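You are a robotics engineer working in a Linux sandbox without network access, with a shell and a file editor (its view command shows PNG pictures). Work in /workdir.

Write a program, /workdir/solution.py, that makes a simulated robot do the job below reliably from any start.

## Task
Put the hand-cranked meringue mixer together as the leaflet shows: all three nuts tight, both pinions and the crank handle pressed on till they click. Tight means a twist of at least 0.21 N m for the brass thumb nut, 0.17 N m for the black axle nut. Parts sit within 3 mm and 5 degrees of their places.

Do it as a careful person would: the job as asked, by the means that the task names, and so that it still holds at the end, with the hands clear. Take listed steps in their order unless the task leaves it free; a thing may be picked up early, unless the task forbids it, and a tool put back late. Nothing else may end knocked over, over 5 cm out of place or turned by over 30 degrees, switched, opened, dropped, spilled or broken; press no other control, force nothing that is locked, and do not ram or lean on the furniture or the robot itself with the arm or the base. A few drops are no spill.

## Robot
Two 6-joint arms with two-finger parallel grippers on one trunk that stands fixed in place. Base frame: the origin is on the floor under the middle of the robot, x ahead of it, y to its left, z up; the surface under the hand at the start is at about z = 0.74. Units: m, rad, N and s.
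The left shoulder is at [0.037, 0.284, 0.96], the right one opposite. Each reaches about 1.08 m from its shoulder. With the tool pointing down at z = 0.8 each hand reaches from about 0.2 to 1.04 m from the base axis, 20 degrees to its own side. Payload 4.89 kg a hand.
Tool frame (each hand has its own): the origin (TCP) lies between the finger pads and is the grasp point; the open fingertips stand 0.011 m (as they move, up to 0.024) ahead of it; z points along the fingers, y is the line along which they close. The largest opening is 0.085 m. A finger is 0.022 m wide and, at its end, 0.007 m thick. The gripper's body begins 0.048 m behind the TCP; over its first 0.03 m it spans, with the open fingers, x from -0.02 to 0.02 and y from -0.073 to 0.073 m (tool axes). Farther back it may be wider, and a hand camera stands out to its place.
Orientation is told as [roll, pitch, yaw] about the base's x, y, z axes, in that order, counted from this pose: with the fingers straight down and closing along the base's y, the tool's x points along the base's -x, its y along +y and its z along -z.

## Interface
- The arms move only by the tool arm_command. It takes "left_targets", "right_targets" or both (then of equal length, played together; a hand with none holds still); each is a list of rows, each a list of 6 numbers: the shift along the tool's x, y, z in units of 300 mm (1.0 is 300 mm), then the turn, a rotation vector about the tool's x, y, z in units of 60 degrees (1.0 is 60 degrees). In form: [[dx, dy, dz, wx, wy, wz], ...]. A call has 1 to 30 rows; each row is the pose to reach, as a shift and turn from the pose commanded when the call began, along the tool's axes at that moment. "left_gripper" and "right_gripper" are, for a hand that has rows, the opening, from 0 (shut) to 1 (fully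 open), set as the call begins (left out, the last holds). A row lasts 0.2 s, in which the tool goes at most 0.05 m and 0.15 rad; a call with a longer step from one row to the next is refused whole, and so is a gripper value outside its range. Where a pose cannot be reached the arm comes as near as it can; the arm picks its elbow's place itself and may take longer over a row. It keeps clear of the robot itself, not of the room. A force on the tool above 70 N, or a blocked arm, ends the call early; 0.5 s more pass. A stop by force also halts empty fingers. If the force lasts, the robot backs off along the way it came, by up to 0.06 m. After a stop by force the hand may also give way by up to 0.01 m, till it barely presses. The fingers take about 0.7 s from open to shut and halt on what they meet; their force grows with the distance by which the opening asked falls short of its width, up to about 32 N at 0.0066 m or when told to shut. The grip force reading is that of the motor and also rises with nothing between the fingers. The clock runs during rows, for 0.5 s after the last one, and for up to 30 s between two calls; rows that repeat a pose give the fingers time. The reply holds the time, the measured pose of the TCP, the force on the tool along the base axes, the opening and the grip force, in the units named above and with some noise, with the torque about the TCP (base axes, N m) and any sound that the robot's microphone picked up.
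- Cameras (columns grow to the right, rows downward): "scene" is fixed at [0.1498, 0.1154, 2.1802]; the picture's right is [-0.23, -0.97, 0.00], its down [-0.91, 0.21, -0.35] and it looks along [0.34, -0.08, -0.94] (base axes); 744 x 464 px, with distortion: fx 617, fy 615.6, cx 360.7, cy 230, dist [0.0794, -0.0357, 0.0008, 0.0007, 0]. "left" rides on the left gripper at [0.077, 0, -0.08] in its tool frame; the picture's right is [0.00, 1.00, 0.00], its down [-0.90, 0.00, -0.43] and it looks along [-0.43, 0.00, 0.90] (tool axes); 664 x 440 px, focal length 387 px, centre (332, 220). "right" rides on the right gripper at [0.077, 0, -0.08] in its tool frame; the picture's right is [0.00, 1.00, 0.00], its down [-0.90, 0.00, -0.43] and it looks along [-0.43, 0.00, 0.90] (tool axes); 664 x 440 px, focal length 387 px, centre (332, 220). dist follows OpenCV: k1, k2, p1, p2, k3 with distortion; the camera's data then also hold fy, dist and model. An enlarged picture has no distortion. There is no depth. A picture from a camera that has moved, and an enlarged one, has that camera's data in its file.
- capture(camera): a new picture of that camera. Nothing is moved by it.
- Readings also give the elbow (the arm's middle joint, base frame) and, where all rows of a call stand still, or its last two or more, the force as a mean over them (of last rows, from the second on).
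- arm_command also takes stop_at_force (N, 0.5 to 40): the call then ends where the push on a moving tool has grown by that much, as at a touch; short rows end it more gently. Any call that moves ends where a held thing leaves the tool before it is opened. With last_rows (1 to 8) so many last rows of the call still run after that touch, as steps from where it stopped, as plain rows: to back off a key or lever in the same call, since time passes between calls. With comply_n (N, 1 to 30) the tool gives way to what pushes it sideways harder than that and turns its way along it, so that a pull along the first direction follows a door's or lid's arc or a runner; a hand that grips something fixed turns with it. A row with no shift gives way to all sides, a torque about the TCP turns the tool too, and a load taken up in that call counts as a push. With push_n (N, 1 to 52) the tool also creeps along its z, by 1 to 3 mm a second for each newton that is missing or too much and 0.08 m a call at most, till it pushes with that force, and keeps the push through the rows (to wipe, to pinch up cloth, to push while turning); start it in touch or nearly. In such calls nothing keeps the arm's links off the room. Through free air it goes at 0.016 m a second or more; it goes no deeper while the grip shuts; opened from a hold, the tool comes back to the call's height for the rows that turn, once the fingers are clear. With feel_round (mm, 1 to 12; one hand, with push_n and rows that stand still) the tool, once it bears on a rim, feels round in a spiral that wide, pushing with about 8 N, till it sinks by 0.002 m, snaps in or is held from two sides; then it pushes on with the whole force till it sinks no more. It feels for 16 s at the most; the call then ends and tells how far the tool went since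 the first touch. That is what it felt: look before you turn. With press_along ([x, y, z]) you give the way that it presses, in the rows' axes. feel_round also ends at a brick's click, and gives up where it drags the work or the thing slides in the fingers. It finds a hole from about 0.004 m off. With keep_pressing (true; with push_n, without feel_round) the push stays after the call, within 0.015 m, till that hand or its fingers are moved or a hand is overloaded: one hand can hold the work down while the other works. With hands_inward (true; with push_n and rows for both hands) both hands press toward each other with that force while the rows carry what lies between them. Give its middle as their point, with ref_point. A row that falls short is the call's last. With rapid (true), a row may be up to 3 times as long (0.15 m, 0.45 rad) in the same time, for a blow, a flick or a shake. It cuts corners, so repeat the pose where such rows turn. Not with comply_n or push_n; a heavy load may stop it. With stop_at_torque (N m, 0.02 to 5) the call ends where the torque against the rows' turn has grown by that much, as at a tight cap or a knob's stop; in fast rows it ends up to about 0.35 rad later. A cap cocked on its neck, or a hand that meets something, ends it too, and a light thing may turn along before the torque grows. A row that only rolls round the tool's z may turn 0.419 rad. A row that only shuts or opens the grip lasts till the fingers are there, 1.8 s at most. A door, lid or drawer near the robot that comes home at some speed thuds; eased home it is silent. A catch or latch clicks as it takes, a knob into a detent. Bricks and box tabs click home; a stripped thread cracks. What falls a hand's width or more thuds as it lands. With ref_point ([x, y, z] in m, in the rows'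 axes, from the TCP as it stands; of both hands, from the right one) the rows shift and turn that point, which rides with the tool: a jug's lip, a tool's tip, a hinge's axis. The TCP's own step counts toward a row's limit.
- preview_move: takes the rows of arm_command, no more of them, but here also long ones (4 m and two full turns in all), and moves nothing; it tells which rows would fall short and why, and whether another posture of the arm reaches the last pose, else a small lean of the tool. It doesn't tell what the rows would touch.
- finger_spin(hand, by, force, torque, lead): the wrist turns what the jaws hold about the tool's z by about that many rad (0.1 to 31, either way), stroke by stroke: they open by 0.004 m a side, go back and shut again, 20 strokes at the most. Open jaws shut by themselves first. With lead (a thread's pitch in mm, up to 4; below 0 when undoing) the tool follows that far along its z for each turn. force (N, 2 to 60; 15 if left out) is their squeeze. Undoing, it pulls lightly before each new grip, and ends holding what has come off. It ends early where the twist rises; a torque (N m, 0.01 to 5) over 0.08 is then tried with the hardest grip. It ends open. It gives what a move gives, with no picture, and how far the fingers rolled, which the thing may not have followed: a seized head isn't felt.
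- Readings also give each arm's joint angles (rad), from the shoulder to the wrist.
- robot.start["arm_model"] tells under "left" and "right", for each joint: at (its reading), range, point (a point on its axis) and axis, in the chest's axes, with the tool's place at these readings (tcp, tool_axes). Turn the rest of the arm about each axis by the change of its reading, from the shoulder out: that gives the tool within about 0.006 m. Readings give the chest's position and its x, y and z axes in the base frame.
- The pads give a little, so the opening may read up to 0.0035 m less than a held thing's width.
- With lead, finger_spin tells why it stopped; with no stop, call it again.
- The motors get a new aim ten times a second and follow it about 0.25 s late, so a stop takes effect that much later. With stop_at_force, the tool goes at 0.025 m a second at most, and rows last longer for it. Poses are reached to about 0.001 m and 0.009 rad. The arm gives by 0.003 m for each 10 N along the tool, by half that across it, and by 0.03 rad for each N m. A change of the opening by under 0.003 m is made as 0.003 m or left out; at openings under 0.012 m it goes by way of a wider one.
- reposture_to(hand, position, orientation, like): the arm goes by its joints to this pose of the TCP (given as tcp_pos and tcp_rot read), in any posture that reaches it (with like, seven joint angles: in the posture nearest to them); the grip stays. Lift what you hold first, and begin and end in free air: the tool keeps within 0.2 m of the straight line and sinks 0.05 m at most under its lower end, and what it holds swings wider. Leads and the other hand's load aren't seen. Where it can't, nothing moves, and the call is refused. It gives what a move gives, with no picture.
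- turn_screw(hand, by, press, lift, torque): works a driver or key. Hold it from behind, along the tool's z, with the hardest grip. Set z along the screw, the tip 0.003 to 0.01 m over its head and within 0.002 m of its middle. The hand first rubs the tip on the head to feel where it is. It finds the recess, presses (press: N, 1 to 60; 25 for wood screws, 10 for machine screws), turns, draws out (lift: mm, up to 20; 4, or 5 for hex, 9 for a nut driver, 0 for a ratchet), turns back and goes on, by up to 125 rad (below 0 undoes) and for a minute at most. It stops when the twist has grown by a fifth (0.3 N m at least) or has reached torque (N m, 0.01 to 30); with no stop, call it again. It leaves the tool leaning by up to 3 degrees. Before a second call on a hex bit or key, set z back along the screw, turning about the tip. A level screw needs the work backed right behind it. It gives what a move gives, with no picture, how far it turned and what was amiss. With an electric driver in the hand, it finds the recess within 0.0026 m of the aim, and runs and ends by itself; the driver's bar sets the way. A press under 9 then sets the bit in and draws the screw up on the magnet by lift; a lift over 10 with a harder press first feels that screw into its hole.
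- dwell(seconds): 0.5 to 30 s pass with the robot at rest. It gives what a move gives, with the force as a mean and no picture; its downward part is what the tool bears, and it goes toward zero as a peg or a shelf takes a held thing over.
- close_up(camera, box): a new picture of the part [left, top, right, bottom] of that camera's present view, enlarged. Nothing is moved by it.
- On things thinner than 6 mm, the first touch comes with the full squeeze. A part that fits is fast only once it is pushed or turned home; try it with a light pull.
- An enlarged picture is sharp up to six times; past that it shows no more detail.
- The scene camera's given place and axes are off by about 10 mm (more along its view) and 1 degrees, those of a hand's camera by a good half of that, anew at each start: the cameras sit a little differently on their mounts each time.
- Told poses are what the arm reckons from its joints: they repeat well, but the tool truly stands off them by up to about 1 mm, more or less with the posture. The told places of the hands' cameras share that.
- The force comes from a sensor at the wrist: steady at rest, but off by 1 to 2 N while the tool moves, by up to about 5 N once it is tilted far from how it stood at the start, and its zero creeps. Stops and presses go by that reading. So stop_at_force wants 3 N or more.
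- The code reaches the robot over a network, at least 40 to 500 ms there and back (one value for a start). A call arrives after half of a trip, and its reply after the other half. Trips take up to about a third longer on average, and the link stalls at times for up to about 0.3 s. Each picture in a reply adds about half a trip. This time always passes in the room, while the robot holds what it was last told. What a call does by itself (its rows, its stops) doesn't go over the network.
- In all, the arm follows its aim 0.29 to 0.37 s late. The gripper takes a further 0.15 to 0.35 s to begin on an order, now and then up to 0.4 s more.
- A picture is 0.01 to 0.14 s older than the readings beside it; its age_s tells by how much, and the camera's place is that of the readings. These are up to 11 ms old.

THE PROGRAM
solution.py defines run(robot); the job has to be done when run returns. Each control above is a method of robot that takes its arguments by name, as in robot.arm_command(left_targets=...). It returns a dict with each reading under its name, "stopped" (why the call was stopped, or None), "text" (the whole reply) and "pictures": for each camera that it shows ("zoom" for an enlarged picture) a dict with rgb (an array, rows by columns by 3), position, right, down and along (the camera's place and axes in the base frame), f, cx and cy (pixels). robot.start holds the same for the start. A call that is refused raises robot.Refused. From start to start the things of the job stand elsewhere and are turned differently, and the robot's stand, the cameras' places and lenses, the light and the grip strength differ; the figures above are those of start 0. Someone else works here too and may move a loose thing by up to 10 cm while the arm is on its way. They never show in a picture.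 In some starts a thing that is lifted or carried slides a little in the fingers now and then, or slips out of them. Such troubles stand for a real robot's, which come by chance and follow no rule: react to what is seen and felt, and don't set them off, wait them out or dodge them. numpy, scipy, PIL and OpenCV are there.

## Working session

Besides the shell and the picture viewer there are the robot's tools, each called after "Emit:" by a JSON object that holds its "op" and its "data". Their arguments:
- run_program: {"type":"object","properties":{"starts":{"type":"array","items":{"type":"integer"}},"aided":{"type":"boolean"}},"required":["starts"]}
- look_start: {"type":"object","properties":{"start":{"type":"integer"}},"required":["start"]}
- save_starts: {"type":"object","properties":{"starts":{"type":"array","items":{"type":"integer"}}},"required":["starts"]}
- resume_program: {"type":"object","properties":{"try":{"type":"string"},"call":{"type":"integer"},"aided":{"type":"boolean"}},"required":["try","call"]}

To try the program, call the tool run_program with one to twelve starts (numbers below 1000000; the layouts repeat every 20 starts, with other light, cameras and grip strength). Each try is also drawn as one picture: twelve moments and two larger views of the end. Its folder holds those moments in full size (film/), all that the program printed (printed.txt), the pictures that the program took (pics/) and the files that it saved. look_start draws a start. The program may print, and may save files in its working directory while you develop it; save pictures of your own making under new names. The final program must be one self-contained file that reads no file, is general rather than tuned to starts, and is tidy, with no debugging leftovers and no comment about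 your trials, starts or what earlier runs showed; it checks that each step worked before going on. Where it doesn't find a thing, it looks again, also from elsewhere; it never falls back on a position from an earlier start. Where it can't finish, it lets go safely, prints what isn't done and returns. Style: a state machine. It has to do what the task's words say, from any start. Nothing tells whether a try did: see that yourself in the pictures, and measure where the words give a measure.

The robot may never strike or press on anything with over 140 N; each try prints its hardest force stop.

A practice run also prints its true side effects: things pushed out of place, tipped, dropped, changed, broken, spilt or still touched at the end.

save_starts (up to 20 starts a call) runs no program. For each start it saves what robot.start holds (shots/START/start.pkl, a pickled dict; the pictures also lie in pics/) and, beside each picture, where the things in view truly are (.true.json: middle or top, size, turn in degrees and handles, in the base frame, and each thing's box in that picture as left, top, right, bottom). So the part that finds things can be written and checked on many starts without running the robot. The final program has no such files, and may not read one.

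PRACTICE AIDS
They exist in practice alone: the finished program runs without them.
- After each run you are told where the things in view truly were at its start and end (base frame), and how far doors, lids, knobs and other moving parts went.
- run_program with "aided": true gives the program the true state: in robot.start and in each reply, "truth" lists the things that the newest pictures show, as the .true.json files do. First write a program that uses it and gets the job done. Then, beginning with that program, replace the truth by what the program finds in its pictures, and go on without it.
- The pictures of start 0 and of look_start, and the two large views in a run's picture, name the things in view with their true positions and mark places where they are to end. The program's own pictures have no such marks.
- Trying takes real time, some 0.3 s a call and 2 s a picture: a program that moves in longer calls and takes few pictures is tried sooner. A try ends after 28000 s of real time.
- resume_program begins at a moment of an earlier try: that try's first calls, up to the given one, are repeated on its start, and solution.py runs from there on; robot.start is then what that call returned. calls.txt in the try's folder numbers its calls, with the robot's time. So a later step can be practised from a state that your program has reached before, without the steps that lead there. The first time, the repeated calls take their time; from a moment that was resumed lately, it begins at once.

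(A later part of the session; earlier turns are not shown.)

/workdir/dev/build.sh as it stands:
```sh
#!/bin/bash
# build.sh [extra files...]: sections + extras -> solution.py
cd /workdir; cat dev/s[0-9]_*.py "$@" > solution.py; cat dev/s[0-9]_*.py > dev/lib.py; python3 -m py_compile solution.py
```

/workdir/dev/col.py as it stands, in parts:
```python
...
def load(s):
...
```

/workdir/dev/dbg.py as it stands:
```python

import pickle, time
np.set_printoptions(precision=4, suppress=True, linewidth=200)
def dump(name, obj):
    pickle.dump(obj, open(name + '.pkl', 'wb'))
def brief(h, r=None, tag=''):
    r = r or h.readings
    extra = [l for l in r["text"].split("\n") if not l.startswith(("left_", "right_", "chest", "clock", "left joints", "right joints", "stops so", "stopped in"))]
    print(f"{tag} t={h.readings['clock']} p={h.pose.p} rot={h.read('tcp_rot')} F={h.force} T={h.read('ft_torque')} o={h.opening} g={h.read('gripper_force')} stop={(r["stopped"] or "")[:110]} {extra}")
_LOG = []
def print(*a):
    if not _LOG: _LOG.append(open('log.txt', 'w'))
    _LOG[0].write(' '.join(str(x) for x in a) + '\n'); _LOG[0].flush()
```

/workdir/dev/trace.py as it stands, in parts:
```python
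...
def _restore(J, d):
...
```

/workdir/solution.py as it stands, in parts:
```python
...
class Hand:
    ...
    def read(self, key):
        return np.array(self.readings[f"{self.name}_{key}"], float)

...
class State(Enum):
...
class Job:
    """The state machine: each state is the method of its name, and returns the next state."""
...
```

```bash
cd /workdir && cat > dev/t_x.py <<'EOF'

def run(robot):
    RUN,N,S='025_start76',209,16
    robot.start['pictures']={n:robot.capture(camera=n)['pictures'][n] for n in ('left','right')}
    if 'arm_model' not in robot.start: robot.start['arm_model']=pickle.load(open(f'/workdir/shots/{S}/start.pkl','rb'))['arm_model']
    J=Job(robot); _restore(J,pickle.load(open(f'/workdir/runs/{RUN}/state{N:04d}.pkl','rb'))); J.lost=False
    Job.survey0=Job.survey
    first=[1]
    def survey(self):
        if first: first.pop(); return State.FIND
        return self.survey0()
    Job.survey=survey
    try:
        J.run()
        builtins.print(f'done {J.done}/14', _TROUBLES, [h.load for h in J.hands])
    except Exception: builtins.print(traceback.format_exc()[-900:])
EOF
dev/build.sh dev/dbg.py dev/trace.py dev/t_x.py; python3 -c "import ast;ast.parse(open('solution.py').read())" && echo ok
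```

```text
ok
```

Emit:
{"op": "resume_program", "data": {"try": "025_start76", "call": 816}}

```text
start 76: the program ran to its end; ended at 2383 s after 97 calls; force stops 0; side effects: none; picture: runs/026_start76/film.png
truly, at the start (base frame, m): beater stand middle [0.605, 0.03, 0.801], turned -90.0 degrees; bowl ring middle [0.546, 0.225, 0.757], turned 152.0 degrees; copper bowl middle [0.588, 0.44, 0.787], turned 101.0 degrees; bridge middle [0.725, 0.301, 0.786], turned -93.0 degrees; balloon beater middle [0.779, -0.044, 0.759], turned 8.0 degrees; balloon beater middle [0.802, -0.238, 0.798], turned -143.0 degrees; spacer middle [0.603, -0.164, 0.755], turned 123.0 degrees; big gear middle [0.588, -0.381, 0.763], turned -143.0 degrees; washer middle [0.695, -0.215, 0.759], turned 90.0 degrees; brass thumb nut middle [0.623, -0.257, 0.756], turned 39.0 degrees; pinion middle [0.705, -0.075, 0.746], turned 153.0 degrees; brass thumb nut middle [0.612, -0.121, 0.756], turned -10.0 degrees; pinion middle [0.704, -0.261, 0.755], turned 12.0 degrees; black axle nut middle [0.773, -0.399, 0.753], turned 19.0 degrees; crank handle middle [0.871, -0.403, 0.75], turned -60.0 degrees; drying board middle [0.644, 0.306, 0.749], turned -93.0 degrees
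truly, at the end (base frame, m): beater stand middle [0.605, 0.03, 0.801], turned -90.0 degrees; bowl ring middle [0.605, 0.03, 0.764], turned 107.0 degrees; copper bowl middle [0.605, 0.031, 0.8], turned 78.0 degrees; bridge middle [0.621, 0.03, 0.87], turned -90.0 degrees; balloon beater middle [0.605, 0.006, 0.822], turned -17.0 degrees; balloon beater middle [0.605, 0.054, 0.822], turned -145.0 degrees; big gear middle [0.651, 0.03, 0.877], turned -88.0 degrees; brass thumb nut middle [0.605, -0.056, 0.857], turned 17.0 degrees; pinion middle [0.605, 0.006, 0.867], turned 77.0 degrees; brass thumb nut middle [0.605, 0.116, 0.857], turned 93.0 degrees; pinion middle [0.605, 0.054, 0.867], turned 42.0 degrees; black axle nut middle [0.651, 0.03, 0.897], turned -80.0 degrees; crank handle middle [0.682, 0.031, 0.899], turned 43.0 degrees; drying board middle [0.644, 0.306, 0.749], turned -93.0 degrees; drying board middle [0.67, -0.25, 0.761], turned -90.0 degrees
done 14/14 ['13:find: the handle is not where it was'] [None, None]
```

```bash
cd /workdir && cut -c1-200 runs/026_start76/log.txt | head -70
```

```text
[2202s #0] FIND handle (13) left
    o001_ref_gear s=0.85 c=0.85 n=387 d=[0.3, -0.0, 0.0] r=[-0.1, 0.2, -0.2]
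    o002_find_handle s=0.43 c=0.00 n=159 at=[515.0, -222.3, 746.0] tilt=31 d=[-6.7, 8.3, -8.1]
  !! Lost the handle is not where it was
Setback: the handle is not where it was.
[2221s #9] RECOVER handle (13) right
[2224s #10] SURVEY handle (13) right
    table 0.7397 [[0.2, -0.72], [1.03, 0.77]] [[-0.1, 0.1, -0.1], [-0.0, -0.1, -0.3]] stand [604.3, 30.3, 739.7] -0.0 [('handle', [566.2, -229.7])]
[2296s #51] FIND handle (13) left
    o004_ref_gear s=0.83 c=0.84 n=384 d=[-0.3, 0.7, -0.1] r=[0.2, 0.1, -0.0]
    o005_find_handle s=0.92 c=0.42 n=241 at=[566.4, -229.6, 776.0] tilt=0 d=[0.2, 0.1, -1.3]
    grasp right pitch=0 lean=0 yaw=-60 h=[45.5, 8.5] o=0.0365 cpu=2
[2318s #60] PICK handle (13) right
    #62 arm_command {'stop_at_force': np.float64(10.805210057930196)} p=[566.0, -229.6, 853.4] F=[-0.2, 0.4, 0.6] o=0.0365  
    o007_ref_handle s=0.90 c=0.45 n=118 d=[-0.0, -0.2, 0.4] r=[0.2, 0.2, -0.0]
    #65 arm_command {'stop_at_force': 5} p=[566.6, -229.2, 808.6] F=[-0.5, 0.8, 0.1] o=0.0365  
    o008_hand_handle s=0.94 c=0.45 n=119 d=[0.4, -0.6, -1.3] r=[0.3, -0.1, 0.0] heart=[-0.0, -0.5, 29.4] pitch=-0.0 o=0.0229
[2334s #68] CARRY handle (13) right
    #71 arm_command {'stop_at_force': np.float64(7.036743953311912)} p=[681.1, 31.1, 964.0] F=[0.3, 0.5, 0.4] o=0.0229   load=[0.1, -0.0, 31.0]
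    o009_hand_handle s=0.89 c=0.58 n=121 d=[-0.5, -0.5, -0.4] r=[0.5, 0.3, 0.2] heart=[-0.8, -0.4, 30.3] pitch=-0.3 o=0.0229
    o010_ref_gear s=0.78 c=0.85 n=222 d=[0.5, -1.8, -0.5] r=[-0.1, 0.3, 0.0]
    o011_hand_handle s=0.86 c=0.52 n=120 d=[-0.5, -0.5, -0.3] r=[0.4, 0.3, 0.1] heart=[-0.9, -0.4, 30.4] pitch=-0.4 o=0.0229
    o012_ref_gear s=0.79 c=0.86 n=214 d=[-0.2, -0.2, -0.4] r=[-0.1, 0.2, -0.1]
[2347s #76] SEAT handle (13) right
    #79 arm_command {'stop_at_force': 4} p=[680.6, 29.5, 930.6] F=[1.6, 0.8, 3.2] o=0.0229   load=[0.6, 0.9, -2.1]
[2358s #81] CHECK handle (13) right
    o013_ref_handle s=0.85 c=0.54 n=120 d=[-0.1, 0.7, 0.1] r=[0.7, -0.1, -0.0]
[2358s #82] PRESS handle (13) right
    #84 arm_command {'stop_at_force': np.float64(7.116502344415685)} p=[681.2, 28.5, 977.6] F=[-0.3, 0.3, -0.4] o=0.0  
    #86 arm_command {'stop_at_force': 4} p=[681.0, 29.3, 951.0] F=[0.3, 0.4, 1.6] o=0.0 stopped in row 10 (right hand): the force on the tool changed by as mu 
    #87 arm_command {'push_n': 12} p=[681.8, 29.6, 950.2] F=[0.1, 0.0, 11.6] o=0.0  
    #88 arm_command {'push_n': 20} p=[682.9, 29.8, 949.2] F=[3.0, 0.2, 20.4] o=0.0  ['heard: snap']
    o014_ref_gear s=0.90 c=0.86 n=160 d=[-0.0, -0.1, -0.2] r=[-0.1, -0.0, 0.2]
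    o015_ref_handle s=0.70 c=0.62 n=68 d=[-0.0, 0.5, -0.8] r=[-0.3, -0.0, 0.0]
[2376s #93] ADVANCE handle (13) right
[2376s #93] PARK handle (14) right
The mixer is assembled.
```

```bash
cd /workdir && cat dev/s2_cam.py dev/s3_shape.py dev/s4_parts.py
```

```text
# ---------------------------------------------------------------- cameras

class View:
    """A picture with the corrected pose of its camera and the hand that took it."""

    def __init__(self, picture, told_mount, mount, opening):
        axes = np.array([picture["right"], picture["down"], picture["along"]], float).T
        told = Pose(picture["position"], Rotation.from_matrix(axes).as_matrix())
        self.tool, self.bias = told @ told_mount.inv, np.zeros(3)
        self.mount, self.rgb, self.opening = mount, picture["rgb"], opening
        self.f, self.centre = float(picture["f"]), np.array([picture["cx"], picture["cy"]], float) - 0.5
        self.size = np.array(self.rgb.shape[1::-1])

    @property
    def camera(self):
        return self.tool @ self.mount

    def project(self, points):
        local = self.camera.inv(points)
        return self.centre + self.f * local[..., :2] / np.maximum(local[..., 2:], 1e-3)

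    def depth(self, points):
        return (np.asarray(points, float) - self.camera.p) @ self.camera.axis

    def local_rays(self, pixels):
        flat = (np.asarray(pixels, float) - self.centre) / self.f
        return unit(np.concatenate([flat, np.ones(flat.shape[:-1] + (1,))], -1))

    def rays(self, pixels):
        return self.local_rays(pixels) @ self.camera.R.T

    def shows(self, pixels, margin=2):
        return np.all((pixels >= margin) & (pixels <= self.size - 1 - margin), axis=-1)


def meet(origins_a, rays_a, origins_b, rays_b):
    """Where pairs of rays pass each other, and the angle by which they miss."""
    across = np.cross(rays_a, rays_b)
    base = origins_b - origins_a
    square = np.maximum(np.sum(across * across, -1), 1e-9)
    along_a = np.sum(np.cross(base, rays_b) * across, -1) / square
    along_b = np.sum(np.cross(base, rays_a) * across, -1) / square
    points = (origins_a + rays_a * along_a[..., None] + origins_b + rays_b * along_b[..., None]) / 2
    miss = np.sum(base * across, -1) / np.sqrt(square) / np.maximum(np.hypot(along_a, along_b), 0.1)
    return points, np.where(np.minimum(along_a, along_b) > 0.12, miss, 1.0)


def matched_rays(views):
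    """Features seen in two views: the views' numbers and the rays in their cameras."""
    sift, matcher = cv2.SIFT_create(3000, contrastThreshold=0.012, enable_precise_upscale=True), cv2.BFMatcher()
    found = []
    for view in views:
        gray = cv2.cvtColor(view.rgb, cv2.COLOR_RGB2GRAY)
        gray = cv2.convertScaleAbs(gray, alpha=220 / max(np.percentile(gray, 99), 1))
        points, descriptors = sift.detectAndCompute(gray, None)
        found.append((view.local_rays([p.pt for p in points]), descriptors))
    matches = []
    for i, j in itertools.combinations(range(len(views)), 2):
        for best, second in matcher.knnMatch(found[i][1], found[j][1], k=2):
            if best.distance < 0.7 * second.distance:
                matches.append((i, j, found[i][0][best.queryIdx], found[j][0][best.trainIdx]))
    return [np.array(column) for column in zip(*matches)]


def find_mount(views):
    """Finds the camera's mount from overlapping views; also gives the points they share."""
    first, second, rays_a, rays_b = matched_rays(views)
    spread = np.concatenate([[8 * MM] * 3, [0.012] * 3] + [[0.15 * MM] * 3 + [0.0003] * 3] * len(views))

    def intersect(x, keep):
        steps = (x * spread).reshape(-1, 6)
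        mount = CAMERA_ON_TOOL.nudged(steps[0])
        cameras = [view.tool.nudged(step) @ mount for view, step in zip(views, steps[1:])]
        origins, axes = np.array([c.p for c in cameras]), np.array([c.R for c in cameras])
        i, j = first[keep], second[keep]
        return meet(origins[i], np.einsum("nij,nj->ni", axes[i], rays_a[keep]),
                    origins[j], np.einsum("nij,nj->ni", axes[j], rays_b[keep]))

    x, everything = np.zeros(len(spread)), np.ones(len(first), bool)
    for gate in (0.03, 0.008, 0.003, 0.0015):
        keep = np.abs(intersect(x, everything)[1]) < gate
        if keep.sum() < 150:
            raise Trouble("too few features to calibrate the camera")

        def residuals(y):
            miss = intersect(y, keep)[1] / gate * 3
            return np.concatenate([np.arcsinh(miss) * gate / 0.003, y])

        x = least_squares(residuals, x, method="lm", max_nfev=8 * len(x)).x
    mount = CAMERA_ON_TOOL.nudged((x * spread)[:6])
    places = np.array([view.tool.p for view in views])
    return mount, intersect(x, keep & (norm(places[first] - places[second]) > 0.06))[0]


# ---------------------------------------------------------------- shapes

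def circle(radius, count=48, at=(0, 0)):
    angles = np.arange(count) * 2 * np.pi / count
    return np.stack([at[0] + radius * np.cos(angles), at[1] + radius * np.sin(angles)], 1)


def lobed(outer, inner, count):
    angles = np.arange(count * 6) * np.pi / 3 / count
    radii = (outer + inner) / 2 + (outer - inner) / 2 * np.cos(count * angles)
    return circle(1, count * 6) * radii[:, None]


def toothed(tip, root, count, tip_width, root_width):
    tooth = np.array([[root, -root_width / 2], [tip, -tip_width / 2], [tip, tip_width / 2], [root, root_width / 2]])
    return np.concatenate([tooth @ turn(Z * 2 * np.pi * k / count)[:2, :2].T for k in range(count)])


def lift(flat, height):
    return np.column_stack([flat, np.broadcast_to(height, len(flat))])


class Region:
    """A flat outline with holes, as a fine raster for inside tests."""

    CELL = 0.1 * MM

    def __init__(self, loops):
        self.origin = loops[0].min(0) - 2 * self.CELL
        cells = [np.round((loop - self.origin) / self.CELL).astype(np.int32) for loop in loops]
        self.raster = np.zeros(cells[0].max(0)[::-1] + 3, np.uint8)
        cv2.fillPoly(self.raster, cells, 1)

    def contains(self, u, v):
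        column = np.clip((u - self.origin[0]) / self.CELL + 0.5, 0, self.raster.shape[1] - 1).astype(int)
        row = np.clip((v - self.origin[1]) / self.CELL + 0.5, 0, self.raster.shape[0] - 1).astype(int)
        return self.raster[row, column] > 0


def along_loop(loop, spacing):
    """Evenly spaced points on a counter-clockwise loop, with their tangents and outward normals."""
    sides = np.roll(loop, -1, 0) - loop
    ends = np.cumsum(norm(sides))
    stations = (np.arange(int(ends[-1] / spacing)) + 0.5) * spacing
    side = np.searchsorted(ends, stations)
    tangents = unit(sides)[side]
    points = loop[side] + sides[side] - tangents * (ends[side] - stations)[:, None]
    return points, tangents, tangents[:, ::-1] * (1, -1)


class Prism:
    """An upright extrusion of an outline with holes (mm)."""

    def __init__(self, outline, low, high, holes=(), spacing=1.0, painted=True):
        loops = [np.array(outline, float) * MM] + [np.array(hole, float)[::-1] * MM for hole in holes]
        self.low, self.high, self.painted = low * MM, high * MM, painted
        self.region, self.loop = Region(loops), loops[0]
        points, tangents, normals = (np.concatenate(c) for c in zip(*(along_loop(l, spacing * MM) for l in loops)))
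        self.creases = [np.concatenate(c) for c in zip(*(
            (lift(points, z), lift(tangents, 0), unit(lift(normals, up)))
            for z, up in ((self.low, -1), (self.high, 1))))]
        hull = cv2.convexHull((self.loop / MM).astype(np.float32))[:, 0] * MM
        hull = hull[::max(1, len(hull) // 32)]
        self.corners = np.concatenate([lift(hull, self.low), lift(hull, self.high)])
        self.heights = np.linspace(self.low, self.high, int((high - low) / spacing) + 2)[1:-1]

    def contains(self, q):
        return (q[..., 2] > self.low) & (q[..., 2] < self.high) & self.region.contains(q[..., 0], q[..., 1])

    def surface(self, spacing):
        rim = along_loop(self.loop, spacing)[0]
        low, high = self.loop.min(0), self.loop.max(0)
        face = np.mgrid[low[0]:high[0]:spacing, low[1]:high[1]:spacing].reshape(2, -1).T
        face = face[self.region.contains(*face.T)]
        heights = np.linspace(self.low, self.high, int((self.high - self.low) / spacing) + 2)
        return np.concatenate([lift(rim, z) for z in heights] + [lift(face, z) for z in (self.low, self.high)])

    def edges(self, eye):
        sight = unit(self.loop - eye[:2])
        across = unit(-eye[:2])[::-1] * (1, -1)
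        rows = (len(self.heights), 1)
        rims = [(lift(np.tile(self.loop[np.argmax(sight @ across * s)], rows), self.heights),
                 np.tile(Z, rows), np.tile([*across * s, 0], rows)) for s in (1, -1)]
        return [np.concatenate(c) for c in zip(self.creases, *rims)]


class Turned:
    """A body of revolution from its counter-clockwise (radius, height) profile (mm)."""

    def __init__(self, profile, at=(0, 0), spacing=1.0, painted=True):
        loop = np.array(profile, float) * MM
        self.loop, self.at, self.painted = loop, np.array([*at, 0.0]) * MM, painted
        self.region = Region([np.where(loop[:, :1] > 0, loop, loop - (MM, 0))])
        points, tangents, normals = along_loop(loop, spacing * MM)
        outer = (points[:, 0] > 0) & (normals[:, 0] > 0.1)
        self.flank = points[outer], tangents[outer], normals[outer]
        after = unit(np.roll(loop, -1, 0) - loop)
        creases = [(np.zeros((0, 3)),) * 3]
        for (radius, z), a, b in zip(loop, np.roll(after, 1, 0), after):
            if radius > 0 and a[0] * b[1] - a[1] * b[0] > 0.62:
                ring, out = circle(1, max(12, int(2 * np.pi * radius / spacing / MM))), unit(a - b)
                creases.append((lift(ring * radius, z) + self.at, lift(ring[:, ::-1] * (-1, 1), 0),
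                                lift(ring * out[0], out[1])))
        self.creases = [np.concatenate(c) for c in zip(*creases)]
        hull = cv2.convexHull((loop / MM).astype(np.float32))[:, 0] * MM
        self.corners = np.concatenate([lift(circle(r, 24), z) for r, z in hull if r > 0]) + self.at

    def contains(self, q):
        return self.region.contains(np.hypot(q[..., 0] - self.at[0], q[..., 1] - self.at[1]), q[..., 2])

    def surface(self, spacing):
        profile = np.concatenate([along_loop(self.loop, spacing)[0], self.loop])
        return np.concatenate([lift(circle(r, int(2 * np.pi * r / spacing) + 1), z) for r, z in profile]) + self.at

    def edges(self, eye):
        eye = eye - self.at
        points, tangents, normals = self.flank
        cosine = (points[:, 0] - (eye[2] - points[:, 1]) * normals[:, 1] / normals[:, 0]) / max(norm(eye[:2]), 1e-6)
        seen = np.abs(cosine) < 0.98
        rims = []
        for s in (1, -1):
            angles = heading(eye) + s * np.arccos(cosine[seen])
            ring = np.stack([np.cos(angles), np.sin(angles)], 1)
            point, _, normal = (lift(ring * v[seen, :1], v[seen, 1]) for v in self.flank)
            rims.append((point + self.at, unit(np.cross(normal, point - eye)), normal))
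        return [np.concatenate(c) for c in zip(self.creases, *rims)]


class Shape:
    """Solids that make up a thing, with envelopes for its wiry bits; the origin is the middle of its underside."""

    def __init__(self, *solids, period=0.0, teeth=0, envelopes=(), spacing=2.5):
        self.solids, self.period, self.teeth = solids, period, teeth
        self.corners = np.concatenate([s.corners for s in (*solids, *envelopes)])
        self.low, self.high = self.corners.min(0), self.corners.max(0)
        self.height = self.high[2]
        self.middle = Z * self.height / 2
        self.reach = float(norm(self.corners - self.middle).max())
        self.skin = np.concatenate([s.surface(spacing * MM) for s in (*solids, *envelopes)])
        self.paint = np.concatenate([s.surface(spacing * MM) for s in solids if s.painted])
        self.heart = Z * self.paint[:, 2].mean()
        self.paint_reach = float(norm(self.paint - self.heart).max())

    def contains(self, points):
        near = np.all((points > self.low - 0.5 * MM) & (points < self.high + 0.5 * MM), -1)
        inside = np.zeros(near.shape, bool)
        inside[near] = np.any([s.contains(points[near]) for s in self.solids], 0)
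        return inside

    def blocks(self, points, rays, count=48, crowding=1.7):
        """Whether rays that leave the points run into this shape; the probes crowd at the rays' starts."""
        start = np.maximum(np.sum((self.middle - points) * rays, 1) - self.reach, 0)
        steps = 0.2 * MM + 2 * self.reach * np.linspace(0, 1, count) ** crowding
        return self.contains(points[:, None] + rays[:, None] * (start[:, None] + steps)[..., None]).any(1)

    def edges(self, eye):
        """The edges seen from eye: points, tangents, normals, and which bound the painted outline."""
        found = [(*e, np.full(len(e[0]), s.painted)) for s in self.solids for e in [s.edges(eye)]]
        points, tangents, normals, painted = (np.concatenate(c) for c in zip(*found))
        off = points + normals * 0.3 * MM
        rays = unit(eye - off)
        seen = ~self.blocks(off, rays)
        outward = unit(np.cross(tangents, rays))
        outward *= np.sign(np.sum(outward * normals, 1))[:, None]
        outline = ~self.blocks((points + outward * 0.4 * MM)[seen], -rays[seen]) & painted[seen]
        return points[seen], tangents[seen], outward[seen], outline


# ---------------------------------------------------------------- the mixer's parts (mm)

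POST, SOCKET, AXLE, CRANK = 86.0, 24.0, 45.9, 31.0
CUPS = np.array([(95, 5, 9), (95, 90, 9)]) * MM


def mirrored(half):
    return half + [(x, -y) for x, y in reversed(half)]


def pin(radius, low, high):
    return [(0, low), (radius, low), (radius, high - 1), (radius - 1, high), (0, high)]


def stud(radius, low, shoulder, thread, high):
    return [(0, low), (radius, low), (radius, shoulder)] + pin(thread, shoulder, high)[1:]


SHAPES = {
    "stand": Shape(
        Prism(mirrored([(-62, -104.4), (62, -104.4)]), 1.2, 14.8, spacing=4),
        Turned([(0, 14), (39.8, 14), (39.8, 22), (0, 22)], spacing=3),
        *(Turned(stud(9, 14, 102, 3.9, 122), (0, s * POST), 2, painted=False) for s in (1, -1)), period=np.pi),
    "board": Shape(Prism(mirrored([(-145, -140), (145, -140)]), 0, 9, spacing=5), period=np.pi, spacing=3.5),
    "cup": Shape(Turned([(17.5, 0), (22, 0), (22, 34), (17.5, 34)], spacing=2)),
    "ring": Shape(Turned([(42.7, 0), (51, 0), (51, 16), (43.9, 16), (41.5, 12), (41.5, 2)], spacing=3)),
    "bowl": Shape(Turned([(0, 0), (38, 0), (41, 6), (41, 14), (46.2, 20), (55, 32), (59.9, 46), (60.6, 62), (61, 76),
                          (59.4, 76), (59, 62), (58.3, 46), (53.4, 32), (44.6, 21), (39.5, 15), (39.5, 5), (0, 5)],
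                         spacing=3),
                  Turned([(0, 3), (38.8, 3), (38.8, 6.1), (0, 6.1)], spacing=2.5, painted=False)),
    "bridge": Shape(
        Prism(mirrored([(-28, -51), (-15, -51), (-15, -102), (15, -102), (15, -51), (28, -51), (28, -15), (60, -15)]),
              0, 8, [circle(r, 48, (0, s * y)) for r, y in ((4.5, POST), (19.3, SOCKET)) for s in (1, -1)], 2.5),
        Turned(stud(5, 8, 44, 3, 56), (AXLE, 0), painted=False), period=2 * np.pi),
    "thumb nut": Shape(Prism(lobed(14.7, 14.1, 12), 4, 14, [circle(4.2)]),
                       Turned([(4.2, 0), (10, 0), (10, 4), (4.2, 4)]), teeth=12),
    "beater": Shape(
        Turned([(0, 66.5), (15, 66.5), (18.8, 72), (18.8, 78), (22, 78), (22, 87.5), (0, 87.5)], spacing=1.5),
        Turned([(0, 87.8), (3.95, 87.8), (3.95, 97.6), (3.6, 98.2), (0, 98.2)], painted=False),
        envelopes=[Turned([(0, 0), (8, 0), (14, 6), (15, 16), (4, 52), (3, 66.5), (0, 66.5)])]),
    "pinion": Shape(Prism(toothed(13.35, 9.95, 15, 1.5, 2.5), 0, 13, [circle(4.3)], 0.9), teeth=15),
    "spacer": Shape(Turned([(6.5, 0), (10.5, 0), (10.5, 13), (6.5, 13), (5.4, 11.4), (5.4, 1.6)])),
    "gear": Shape(Prism(toothed(41.25, 37.95, 50, 1.4, 2.6), 0, 8, [circle(5.4)], 2.3),
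                  Turned([(5.4, 8), (12, 8), (12, 22), (5.4, 22)]),
                  Turned(pin(3.7, 8, 28), (CRANK, 0), painted=False), period=2 * np.pi, teeth=50),
    "washer": Shape(Turned([(3.4, 0), (11, 0), (11, 3), (3.4, 3)])),
    "cap nut": Shape(Prism(lobed(13.1, 11.85, 8), 0, 11, [circle(4)]),
                     Turned([(0, 11), (11.1, 11), (11.1, 13.5), (10.3, 15), (9, 15.8), (7, 16), (0, 16)]), teeth=8),
    "handle": Shape(Turned([(5.3, 0), (7.75, 0), (7.75, 31.5), (11.2, 40), (11.3, 50), (10.6, 53), (8.7, 55),
                            (4, 56), (0, 56), (0, 20), (4, 20), (4, 2)])),
}
```

```bash
cd /workdir && cat dev/s5_fit.py dev/s6_find.py
```

```text
# ---------------------------------------------------------------- fitting shapes to pictures

def fingertip(opening):
    """How far the fingertips stand ahead of the TCP."""
    return float(np.interp(opening, [0, 0.015, 0.03, 0.045, 0.065, 0.085],
                           [0.024, 0.0243, 0.0235, 0.0217, 0.0175, 0.011]))


def pad_middle(opening):
    """How far ahead of the TCP the pads bear on a part."""
    return fingertip(opening) - 0.008


def behind_fingers(view, points):
    """Which points the hand's own fingers hide from its camera."""
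    eye = view.tool.inv(view.camera.p)
    sight = view.tool.inv(points) - eye
    tip, half = fingertip(view.opening), view.opening / 2
    hidden = np.zeros(len(points), bool)
    for width, inner, outer, front in ((0.012, -0.0005, 0.009, 0.001), (0.009, 0.004, 0.0145, -0.005),
                                       (0.021, -0.003, 0.03, -0.036)):
        for s in (1, -1):
            box = np.array([[-width, s * (half + inner), -0.1], [width, s * (half + outer), tip + front]])
            crossings = (box[:, None] - eye) / np.where(sight == 0, 1e-9, sight)
            hidden |= crossings.min(0).max(1) < np.minimum(crossings.max(0).min(1), 0.995)
    return hidden


@dataclass
class Fit:
    """A shape's pose, with the shares of its edges and of its colour that the pictures bear out."""
    pose: Pose
    support: float
    count: int
    colour: float = 1.0

    @property
    def merit(self):
        return (self.support - 0.5) * np.sqrt(self.count)

    @property
    def sound(self):
        return self.support > 0.56 and self.support + 0.8 * self.colour > 0.8

    @property
    def likely(self):
        return self.sound or (self.support > 0.38 and self.colour > 0.7)

    @property
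    def as_expected(self):
        """Good enough for a thing that was known to be there, which shade may have robbed of its colour."""
        return self.likely or self.support > 0.56


class Evidence:
    """One view made ready for edge fitting; mask tells how much each pixel looks like the part."""

    def __init__(self, view, mask=None, screens=()):
        self.view, self.screens = view, screens
        logs = np.log(view.rgb.astype(np.float32) + 12)
        colour = logs @ np.float32([[0.33, 1.3, 0.45], [0.33, -1.3, 0.45], [0.33, 0, -0.9]])
        self.layers = np.dstack([colour, np.zeros_like(logs[..., 0]) if mask is None else mask.astype(np.float32)])
        self.masked, self.blurred = mask is not None, {}

    def visible(self, points):
        """Which points are in the picture, and behind neither the fingers nor a screen."""
        view = self.view
        seen = view.shows(view.project(points), 4) & ~behind_fingers(view, points)
        for screen in self.screens:
            local = screen.pose.inv(points[seen])
            rays = unit(screen.pose.inv(view.camera.p) - local)
            seen[seen] = ~screen.shape.blocks(local, rays, int(screen.shape.reach / (0.8 * MM)), 1)
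        return seen

    def edges(self, shape, pose):
        """The shape's edges that this view can see, in the shape's own axes."""
        found = shape.edges(pose.inv(self.view.camera.p))
        seen = self.visible(pose(found[0]))
        return [column[seen] for column in found]

    def profiles(self, pixels, normals, stride, outline):
        """Edge strength at 25 stations across each edge."""
        blur = float(max(0.8, np.round(stride * 1.5) / 2))
        if blur not in self.blurred:
            self.blurred[blur] = cv2.GaussianBlur(self.layers, (0, 0), blur)
        stations = np.arange(-14, 15) * stride
        tangents = normals[:, ::-1] * (1, -1)
        samples = 0
        for aside in (-2, 0, 2):
            at = (pixels + tangents * aside * blur)[:, None] + normals[:, None] * stations[:, None]
            samples = samples + cv2.remap(self.blurred[blur], at.astype(np.float32), None, cv2.INTER_LINEAR,
                                          borderMode=cv2.BORDER_REPLICATE) / 3
        change = samples[:, 4:] - samples[:, :-4] + samples[:, 3:-1] - samples[:, 1:-3]
        strength = norm(change[..., :3])
        strength = strength / (strength + 0.15)
        if self.masked:
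            leaving = np.clip(0.3 - change[..., 3], 0.08, 1.3)
            strength *= np.where(outline[:, None], leaving, 1)
        return strength


def edge_offsets(evidence, edges, pose, span):
    """For each model edge the offset to the picture's edge, its strength, and its gradient by the pose."""
    view = evidence.view
    points, tangents, outward, outline = edges
    world = pose(points)
    pixels, scale = view.project(world), view.f / view.depth(world)
    across = unit(np.cross(tangents @ pose.R.T, world - view.camera.p))
    across *= np.sign(np.sum(across * (outward @ pose.R.T), 1))[:, None]
    normals = unit((across @ view.camera.R)[:, :2])
    stride = max(0.6, float(np.median(scale)) * span / 12)
    strength = evidence.profiles(pixels, normals, stride, outline)
    stations = np.arange(-12, 13)
    peaks = np.zeros_like(strength)
    middle = strength[:, 1:-1]
    peaks[:, 1:-1] = middle * ((middle >= strength[:, :-2]) & (middle > strength[:, 2:]))
    best = np.clip(np.argmax(peaks * np.exp(-(stations / 11) ** 2), 1), 1, 23)
    a, b, c = (strength[np.arange(len(best)), best + k] for k in (-1, 0, 1))
    station = stations[best] + np.clip((a - c) / np.minimum(2 * (a + c - 2 * b), -1e-6), -0.5, 0.5)
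    gradient = np.hstack([across, np.cross(world - pose.p, across)])
    return station * stride / scale, peaks[np.arange(len(best)), best], gradient, stride * 12 / np.median(scale)


def fit_shape(shape, pose, evidence, spans=(3, 2, 1.2, 0.7), prior=None):
    """Pulls a shape onto the edges in the pictures; prior is (pose, 6 x 6 information) or None."""
    for span in spans:
        edges = [e.edges(shape, pose) for e in evidence]
        if sum(len(e[0]) for e in edges) < 20:
            return Fit(pose, 0.0, 1)
        for _ in range(3):
            found = [edge_offsets(e, seen, pose, span * MM) for e, seen in zip(evidence, edges) if len(seen[0])]
            offsets, strengths, gradients = (np.concatenate(c) for c in list(zip(*found))[:3])
            scale = max(f[3] for f in found) / 5
            damping = np.diag([1.0] * 3 + [shape.reach ** 2] * 3) * 0.02 / scale ** 2
            pull, spring, step = np.zeros(6), np.zeros((6, 6)), np.zeros(6)
            if prior is not None:
                spring = prior[1]
                pull = spring @ np.concatenate([prior[0].p - pose.p, rotvec(prior[0].R @ pose.R.T)])
            for loosen in (2.5, 1.6, 1, 1):
                weights = strengths / (1 + ((offsets - gradients @ step) / (scale * loosen)) ** 2) ** 2
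                weighted = gradients.T * weights / (3 * scale) ** 2
                step = np.linalg.solve(weighted @ gradients + spring + damping, weighted @ offsets + pull)
            pose = pose.nudged(step)
    misses = (offsets - gradients @ step) / (scale * 1.6)
    return Fit(pose, float(np.mean(np.minimum(strengths / 0.4, 1) * np.exp(-misses ** 2))), len(misses))


def stiffness(shift, tilt, axes=np.eye(3), lever=np.zeros(3)):
    """The information matrix of a pose known to these spreads along the axes, about a point off its origin."""
    change = np.kron(np.eye(2), axes.T)
    change[:3, 3:] = axes.T @ np.cross(np.eye(3), lever).T
    return change.T @ np.diag(1 / np.concatenate([np.ones(3) * shift, np.ones(3) * tilt]) ** 2) @ change


# ---------------------------------------------------------------- finding things by their colour

ANY = (-9, 9)
# Log colours against the table's wood: brightness, red over green, green over blue, and redness beyond wood's.
COLOURS = {
    "teal": (ANY, (-9, -0.42), (-0.58, 9), ANY),
    "blue": (ANY, (-9, -0.35), (-9, -0.58), ANY),
    "red": (ANY, (0.36, 9), (-9, 0.15), ANY),
    "brass": (ANY, (-0.2, 0.2), (0.33, 9), ANY),
    "copper": (ANY, (0.07, 9), (-0.06, 9), ANY),
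    "brown": ((-9, 0.1), (-0.05, 0.3), (-9, 0.15), (0.06, 9)),
    "black": ((-9, -0.3), (-0.38, -0.09), (-0.55, -0.12), ANY),
    "pale": ((-0.25, 9), (-0.36, -0.17), (-0.5, -0.24), ANY),
    "steel": (ANY, (-0.38, -0.1), (-0.55, -0.22), ANY),
    "wood": ((-0.6, 0.4), (-0.06, 0.06), (-0.1, 0.1), ANY),
    "pine": ((0.05, 9), (-0.23, -0.1), (-0.24, -0.07), ANY),
}
COLOUR_OF = {"stand": "teal", "bridge": "teal", "bowl": "copper", "ring": "black", "gear": "red", "beater": "pale",
             "handle": "brown", "thumb nut": "brass", "pinion": "blue", "cap nut": "black", "spacer": "pale",
             "washer": "pale"}
CELL = 3 * MM
BOARD = 9 * MM


def tones(rgb):
    red, green, blue = np.moveaxis(np.log(cv2.GaussianBlur(rgb.astype(np.float32), (0, 0), 0.9) + 4), -1, 0)
    return np.stack([(red + green + blue) / 3, red - green, green - blue], -1)


def table_tone(views):
    """The commonest colour in pictures of the work place, which is the table's."""
    seen = np.concatenate([tones(view.rgb)[::4, ::4].reshape(-1, 3) for view in views])
    counts, us, vs = np.histogram2d(seen[:, 1], seen[:, 2], [np.arange(0.18, 0.7, 0.02), np.arange(0.2, 0.9, 0.02)])
    i, j = np.unravel_index(cv2.GaussianBlur(counts, (0, 0), 1).argmax(), counts.shape)
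    return np.median(seen[(np.abs(seen[:, 1] - us[i]) < 0.07) & (np.abs(seen[:, 2] - vs[j]) < 0.09)], 0)


def sample(picture, pixels):
    """The picture's values at the pixels, zero outside it."""
    at = np.clip(pixels, -9, 9999).astype(np.float32)
    return cv2.remap(picture, at.reshape(-1, *at.shape[-2:]), None, cv2.INTER_LINEAR).reshape(at.shape[:-1])


class Sight:
    """A view sorted into colours; open marks where it shows the table top with none of the covers before it."""

    def __init__(self, view, table, covers=()):
        self.view, self.masks = view, {}
        light, u, v = np.moveaxis(tones(view.rgb) - np.float32(table), -1, 0)
        self.tones = light, u, v, u - 0.7 * v
        grid = np.stack(np.meshgrid(*(np.arange(2, n, 4) for n in view.size)), -1)
        hidden = behind_fingers(view, view.camera.p + view.rays(grid).reshape(-1, 3)).reshape(grid.shape[:2])
        hidden = cv2.dilate(cv2.resize(hidden.astype(np.uint8), view.size.tolist()), np.ones((9, 9), np.uint8))
        self.free = 1 - hidden.astype(np.float32)
        self.open = np.zeros_like(self.free)
        top = cv2.erode(np.uint8(self.mask("wood") + self.mask("pine") > 0.5), np.ones((9, 9), np.uint8))
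        if top.any():
            cv2.fillConvexPoly(self.open, cv2.convexHull(cv2.findNonZero(top)), 1)
        self.open *= self.free
        for cover in covers:
            ahead = cover.points[view.depth(cover.points) > 0.03]
            if len(ahead) > 2:
                cv2.fillConvexPoly(self.open, cv2.convexHull(view.project(ahead).astype(np.int32)), 0)

    def mask(self, colour):
        if colour not in self.masks:
            within = [np.clip(np.minimum(tone - low, high - tone) / 0.04 + 0.5, 0, 1)
                      for tone, (low, high) in zip(self.tones, COLOURS[colour])]
            self.masks[colour] = np.prod(within, 0) * self.free
        return self.masks[colour]


@dataclass(eq=False)
class Thing:
    """Something in the work place; margin is how far it may be from where it is thought to be."""
    kind: str
    shape: Shape
    pose: Pose
    margin: float = 0.0

    @property
    def points(self):
        return self.pose(self.shape.skin)

    @property
    def heart(self):
        return self.pose(self.shape.heart)


def find_leaflet(points, table):
    """The leaflet as a tent: the slanted plane through most of the features above the table."""
    points = points[(points[:, 2] > table + 0.025) & (points[:, 2] < table + 0.4)]
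    picks = points[np.random.default_rng(0).integers(len(points), size=(300, 3))]
    normals = unit(np.cross(picks[:, 1] - picks[:, 0], picks[:, 2] - picks[:, 0]))
    near = np.abs(normals @ points.T - np.sum(normals * picks[:, 0], 1)[:, None]) < 4 * MM
    sheet = points[near[np.argmax(near.sum(1) * (np.abs(np.abs(normals[:, 2]) - 0.5) < 0.4))]]
    normal = np.linalg.svd(sheet - sheet.mean(0), full_matrices=False)[2][2]
    back = level(heading(-normal * np.sign(normal[2])))
    across, run = np.cross(back, Z), abs(normal[2]) / norm(normal[:2])
    left, right = np.percentile(sheet @ across, [0.3, 99.7]) + (-0.025, 0.025)
    height = np.percentile(sheet[:, 2], 99.9) + 0.03 - table
    foot = np.mean(sheet @ back - (sheet[:, 2] - table) * run)
    tent = np.array([(0, 0), (height * run + 0.03, 0), (height * run, height)]) / MM
    return Thing("leaflet", Shape(Prism(tent, 0, (right - left) / MM, spacing=8), spacing=8),
                 Pose(back * foot + across * left + Z * table, np.column_stack([back, Z, across])))


def level_grid(low, high, height, cell=CELL):
    plane = np.moveaxis(np.mgrid[low[0]:high[0]:cell, low[1]:high[1]:cell], 0, -1)
    return np.dstack([plane, np.full(plane.shape[:2], height)])


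def plan_view(sights, colour, grid):
    """How much each point of a level grid looks like the colour, over all the views that see it."""
    total, weight = np.zeros(grid.shape[:2], np.float32), np.full(grid.shape[:2], 1.0, np.float32)
    for sight in sights:
        pixels, depth = sight.view.project(grid), np.maximum(sight.view.depth(grid), 0.1)
        trust = sample(sight.open, pixels) / depth ** 3
        total += sample(sight.mask(colour), pixels) * trust
        weight += trust
    return total / weight


def resting_turns(kind):
    """The ways a thing may rest, as lists of rotations that put its colour at one height."""
    shape = SHAPES[kind]
    spins = np.arange(0, shape.period, 0.1) if kind in ("stand", "bridge") else [0]
    ways = [[turn(Z * spin) for spin in spins]]
    if kind in ("handle", "beater"):
        ways.append([turn(Z * spin) @ turn(Y * np.pi / 2) for spin in np.arange(16) * np.pi / 8])
    return ways


def footprint(points):
    """A filter that rewards colour under the points and faults it just around them."""
    half = int(np.abs(points[:, :2]).max() / CELL) + 6
    inside = np.zeros((2 * half + 1,) * 2, np.uint8)
    inside[tuple(np.round(points[:, :2] * 0.96 / CELL + half).astype(int).T)] = 1
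    inside = cv2.morphologyEx(inside, cv2.MORPH_CLOSE, np.ones((3, 3), np.uint8))
    near, far = (cv2.dilate(inside, cv2.getStructuringElement(cv2.MORPH_ELLIPSE, (n, n))) for n in (3, 9))
    return np.float32(inside / inside.sum() - (far - near) / (far - near).sum())


def spot(kind, sights, ground, low, high):
    """Rough poses of whatever looks like this kind between two corners, best first, with their scores."""
    shape, found = SHAPES[kind], []
    grid = level_grid(low, high, ground)
    bare = sum(plan_view(sights, colour, grid) for colour in ("wood", "pine", "teal", "copper"))
    on_table = np.clip(cv2.blur(bare, (max(21, int(3.5 * shape.paint_reach / CELL)),) * 2) * 4 - 1, 0, 1)
    for turns in resting_turns(kind):
        height = ground - ((shape.corners - shape.heart) @ turns[0][2]).min()
        grid = level_grid(low, high, height)
        picture = plan_view(sights, COLOUR_OF[kind], grid)
        scores = np.array([cv2.filter2D(picture, -1, footprint((shape.paint - shape.heart) @ R.T),
                                        borderType=cv2.BORDER_CONSTANT) for R in turns])
        best = scores.max(0) * on_table
        for i, j in np.argwhere((best > 0.12) & (best >= cv2.dilate(best, np.ones((7, 7), np.uint8)))):
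            R = turns[scores[:, i, j].argmax()]
            found.append((float(best[i, j]), Pose(grid[i, j] - R @ shape.heart, R)))
    kept = []
    for score, pose in sorted(found, key=lambda f: -f[0]):
        if all(norm((pose(shape.heart) - other(shape.heart))[:2]) > shape.paint_reach for _, other in kept):
            kept.append((score, pose))
    return kept


def directions(count):
    """Evenly spread directions, from straight up to straight down."""
    up = np.linspace(1, -1, count)
    return np.array([level(2.39996 * k) * np.sqrt(1 - z * z) + Z * z for k, z in enumerate(up)])


def trial_poses(kind, guess, sights):
    """The few poses near a guess whose silhouettes match the part's colour best."""
    shape, heart = SHAPES[kind], guess(SHAPES[kind].heart)
    if shape.paint_reach < 0.04:
        turns = [swing(Z, axis) for axis in directions(120)]
    else:
        turns = [guess.R] + [turn(level(k * np.pi / 4) * tilt) @ guess.R for k in range(8) for tilt in (0.12, 0.24)]
    cell, half, slack = max(1.2 * MM, shape.paint_reach / 24), 30, 9
    shifts = np.mgrid[-6:7, -6:7, -6:7].reshape(3, -1).T * cell
    scores = np.zeros((len(turns), len(shifts)))
    for sight in sights:
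        view = sight.view
        centre, zoom = view.project(heart), cell * view.f / max(view.depth(heart), 0.05)
        grid = np.moveaxis(np.mgrid[-half - slack:half + slack + 1, -half - slack:half + slack + 1], 0, -1)[..., ::-1]
        gain = cv2.blur(sight.mask(COLOUR_OF[kind]) - 0.4 * sight.free, (int(zoom) | 1,) * 2)
        patch = sample(gain, centre + grid * zoom)
        lookup = (view.project(heart + shifts)[None] - centre) / zoom + slack
        for k, R in enumerate(turns):
            cells = np.round((view.project(heart + (shape.paint - shape.heart) @ R.T) - centre) / zoom).astype(int)
            figure = np.zeros((2 * half + 1,) * 2, np.float32)
            figure[tuple(np.clip(cells + half, 0, 2 * half).T[::-1])] = 1
            figure = cv2.blur(cv2.morphologyEx(figure, cv2.MORPH_CLOSE, np.ones((3, 3))), (3, 3)) ** 2
            scores[k] += sample(cv2.matchTemplate(patch, figure, cv2.TM_CCORR), lookup)[0]
    poses = []
    for k in np.argsort(-scores.max(1)):
        if all(angle_between(turns[k][:, 2], pose.axis) > (0.5 if len(turns) > 20 else 0.1) for pose in poses):
            poses.append(Pose(heart + shifts[scores[k].argmax()] - turns[k] @ shape.heart, turns[k]))
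    return poses[:5]


def turned_to_pin(pose, sights, evidence, trust=0.0):
    """The gear's pose, turned till the crank pin's top is on a spot of bare steel; trust favours the present turn."""
    angles = np.arange(-210, 210) * np.pi / 210
    rings = [lift(circle(radius * MM, 10, (CRANK * MM, 0)), SHAPES["gear"].height) for radius in (2, 5.5)]
    tops, halos = (np.array([pose.spun(angle)(ring) for angle in angles]) for ring in rings)
    seen = np.array([e.visible(tops.mean(1) + pose.axis * MM) for e in evidence])
    if trust and not seen[:, angles == 0].any():
        return pose
    top, halo = (np.array([sample(s.mask("steel"), s.view.project(points)).mean(1) for s in sights])
                 for points in (tops, halos))
    spots = ndimage.gaussian_filter1d(np.sum(seen * (top - halo), 0) / seen.sum(0).clip(1), 3, mode="wrap")
    return pose.spun(angles[np.argmax(spots + trust * np.exp(-(angles / 0.25) ** 2))])


def best_spin(shape, pose, evidence, spans=(2, 1.2, 0.7), spring=None):
    """The best fit over the phases of a shape's teeth or lobes; where its turn matters, the nearest good one."""
    spins = np.arange(-1, 2) * 2 * np.pi / (3 * shape.teeth) if shape.teeth else [0]
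    fits = [fit_shape(shape, start, evidence, spans, None if spring is None else (start, spring))
            for start in map(pose.spun, spins)]
    return max(fits, key=lambda f: f.support - 1.5 * bool(shape.period) * angle_between(f.pose.R[:, 0], pose.R[:, 0]))


def with_colour(fit, kind, sights, evidence):
    """The fit, with the share of the part's visible paint that has the right colour."""
    paint = SHAPES[kind].paint
    points = fit.pose(paint[np.random.default_rng(0).integers(len(paint), size=500)])
    shares = np.concatenate([sample(sight.mask(COLOUR_OF[kind]), sight.view.project(points)[None])[0][seen]
                             for sight, seen in zip(sights, (e.visible(points) for e in evidence))])
    fit.colour = float(shares.mean()) if len(shares) else 0.0
    return fit


def refit(kind, pose, sight, screens, spring):
    """The pose of a thing that should be close to the given one, from a single view; the gear may have gone round."""
    evidence = [Evidence(sight.view, None, screens)]
    fit = best_spin(SHAPES[kind], pose, evidence, (3, 2, 1.2, 0.7), spring)
    if kind == "gear":
        fit = best_spin(SHAPES[kind], turned_to_pin(fit.pose, [sight], evidence, 0.55), evidence, spring=spring)
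    return with_colour(fit, kind, [sight], evidence)


def fit_in_hand(kind, pose, sight):
    """The pose of a part between the pads, where it may have slid or swivelled."""
    shape, tool, evidence = SHAPES[kind], sight.view.tool, [Evidence(sight.view)]
    pads, closing = tool(Z * pad_middle(sight.view.opening)), tool.R[:, 1]

    def fitted(start, spans=(3, 2, 1.2, 0.7)):
        axes = np.column_stack([unit(np.cross(closing, start.axis)), closing, start.axis])
        spin = 0.03 if kind == "bridge" else 0.2
        spring = stiffness((0.003, 0.0015, 0.003), (0.04, 0.12, spin), axes, pads - start.p)
        return with_colour(best_spin(shape, start, evidence, spans, spring), kind, [sight], evidence)

    best = max(fitted(pose), fitted(pose, (1.2, 0.7)), key=lambda fit: fit.support)
    if best.support < 0.7:
        turns = [turn(closing * swivel) for swivel in (0, -0.15, 0.15, -0.4, 0.4)]
        starts = [pose.turned_about(pads, R).shifted(-Z * drop) for R in turns for drop in (0, 0.003, 0.007)]
        slid = max(map(fitted, starts), key=lambda fit: fit.support - 0.3 * angle_between(fit.pose.axis, pose.axis))
        best = slid if slid.support > best.support + 0.1 + 0.3 * angle_between(slid.pose.axis, pose.axis) else best
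    if kind.endswith("nut"):
        body = shape.solids[0]
        flipped = fitted(best.pose @ Pose(Z * (body.low + body.high), turn(X * np.pi)))
        best = flipped if flipped.support > best.support + 0.08 else best
    return best


def bore_merit(pose, sights):
    """For the blind nut: whether a dark bore shows where this pose has its underside face a camera."""
    merit = 0.0
    for sight in sights:
        if unit(pose.p - sight.view.camera.p) @ pose.axis > 0.5:
            rings = np.array([pose(lift(circle(radius * MM, 12), 0)) for radius in (2, 7.5)])
            bore, face = np.median(sample(sight.tones[0], sight.view.project(rings)), 1)
            merit += 6 * np.clip(face - bore - 0.2, -0.2, 0.3)
    return merit


def identify(kind, guess, sights, screens=(), polish=2):
    """The pose of a part near a rough guess, however it lies."""
    shape = SHAPES[kind]
    coloured = [Evidence(s.view, s.mask(COLOUR_OF[kind]), screens) for s in sights]
    plain = [Evidence(s.view, None, screens) for s in sights]

    def refined(pose):
        pose = fit_shape(shape, pose, coloured, (6, 4, 3) if shape.paint_reach > 0.04 else (3, 2)).pose
        return best_spin(shape, turned_to_pin(pose, sights, plain) if kind == "gear" else pose, plain)

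    def merit(fit):
        return fit.merit + (bore_merit(fit.pose, sights) if kind == "cap nut" else 0)

    best = max(map(refined, [guess] + trial_poses(kind, guess, sights)), key=merit)
    for _ in range(polish):
        if 0.5 < best.support < 0.85:
            tilts = [turn(level(k * np.pi / 3) * 0.25) for k in range(6)]
            starts = [best.pose.turned_about(best.pose(shape.heart), tilt) for tilt in tilts]
            best = max([best, *map(refined, starts)], key=merit)
    if kind.endswith("nut"):
        body = shape.solids[0]
        flipped = best_spin(shape, best.pose @ Pose(Z * (body.low + body.high), turn(X * np.pi)), plain)
        best = max(best, flipped, key=merit)
    return with_colour(best, kind, sights, plain)


def recognise(kind, guess, sights, screens=(), polish=2):
    """The fit of this kind near the guess, or None where the other of spacer and washer fits better."""
    fit = identify(kind, guess, sights, screens, polish)
    rival = {"spacer": "washer", "washer": "spacer"}.get(kind)
    if fit.likely and rival:
        start = Pose(fit.pose(SHAPES[kind].heart) - SHAPES[rival].heart)
        if identify(rival, start, sights, screens, 0).merit > fit.merit:
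            return None
    return fit


def best_sights(sights, points, count):
    """The views that show most of the points, and from nearest."""
    def worth(sight):
        return np.sum(sample(sight.open, sight.view.project(points)[None]) / sight.view.depth(points).clip(0.1) ** 2)
    return sorted(sights, key=worth, reverse=True)[:count]
```

```bash
cd /workdir; dev/build.sh && wc -l solution.py && awk 'length>120{print FILENAME": "FNR": "length}' solution.py; python3 - <<'EOF'
import ast,re
src=open('/workdir/solution.py').read(); t=ast.parse(src)
names=set()
for n in ast.walk(t):
    if isinstance(n,(ast.FunctionDef,ast.ClassDef)): names.add(n.name)
    if isinstance(n,ast.Assign) and n in t.body:
        for x in ast.walk(n.targets[0]):
            if isinstance(x,ast.Name): names.add(x.id)
    if isinstance(n,(ast.Import,ast.ImportFrom)):
        for a in n.names: names.add(a.asname or a.name)
    if isinstance(n,ast.Attribute) and isinstance(n.ctx,ast.Store): names.add(n.attr)
print('used once:',[n for n in sorted(names) if len(re.findall(r'\b'+re.escape(n)+r'\b',src))<2])
print([l for l in src.split('\n') if re.search(r'\bopen\(|pickle|truth|imwrite|TODO|debug|trial run|start \d',l)])
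print([l.strip() for l in src.split('\n') if 'print(' in l or '#' in l])
EOF
python3 -m pyflakes solution.py 2>&1 | head; md5sum solution.py; mkdir -p final && cp solution.py final/solution_027.py
```

```text
2226 solution.py
used once: ['__call__', '__matmul__', 'advance', 'carry', 'check', 'find', 'give_up', 'park', 'pick', 'press', 'recover', 'tighten']
[]
['# ---------------------------------------------------------------- geometry', '# ---------------------------------------------------------------- arms', '# ---------------------------------------------------------------- cameras', '# ---------------------------------------------------------------- shapes', "# ---------------------------------------------------------------- the mixer's parts (mm)", '# ---------------------------------------------------------------- fitting shapes to pictures', '# ---------------------------------------------------------------- finding things by their colour', "# Log colours against the table's wood: brightness, red over green, green over blue, and redness beyond wood's.", 'def footprint(points):', 'scores = np.array([cv2.filter2D(picture, -1, footprint((shape.paint - shape.heart) @ R.T),', '# ---------------------------------------------------------------- the work place', '# ---------------------------------------------------------------- keeping clear', '# ---------------------------------------------------------------- choosing grasps', '# ---------------------------------------------------------------- the job', "# Hosts are counted as the mixer grows: the stand is 0, the first step's part 1.", 'print(f"Setback: {trouble}.")', '# ------------------------------------------------------------ what the states share', '# ------------------------------------------------------------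 the states', 'print("Not done: " + ", ".join(step.kind for step in STEPS[self.done:]) + ".")', 'print("The mixer is assembled.")']
python3.13: No module named pyflakes
70321f2b04f11368dfebf4b255a1e7f6  solution.py
```

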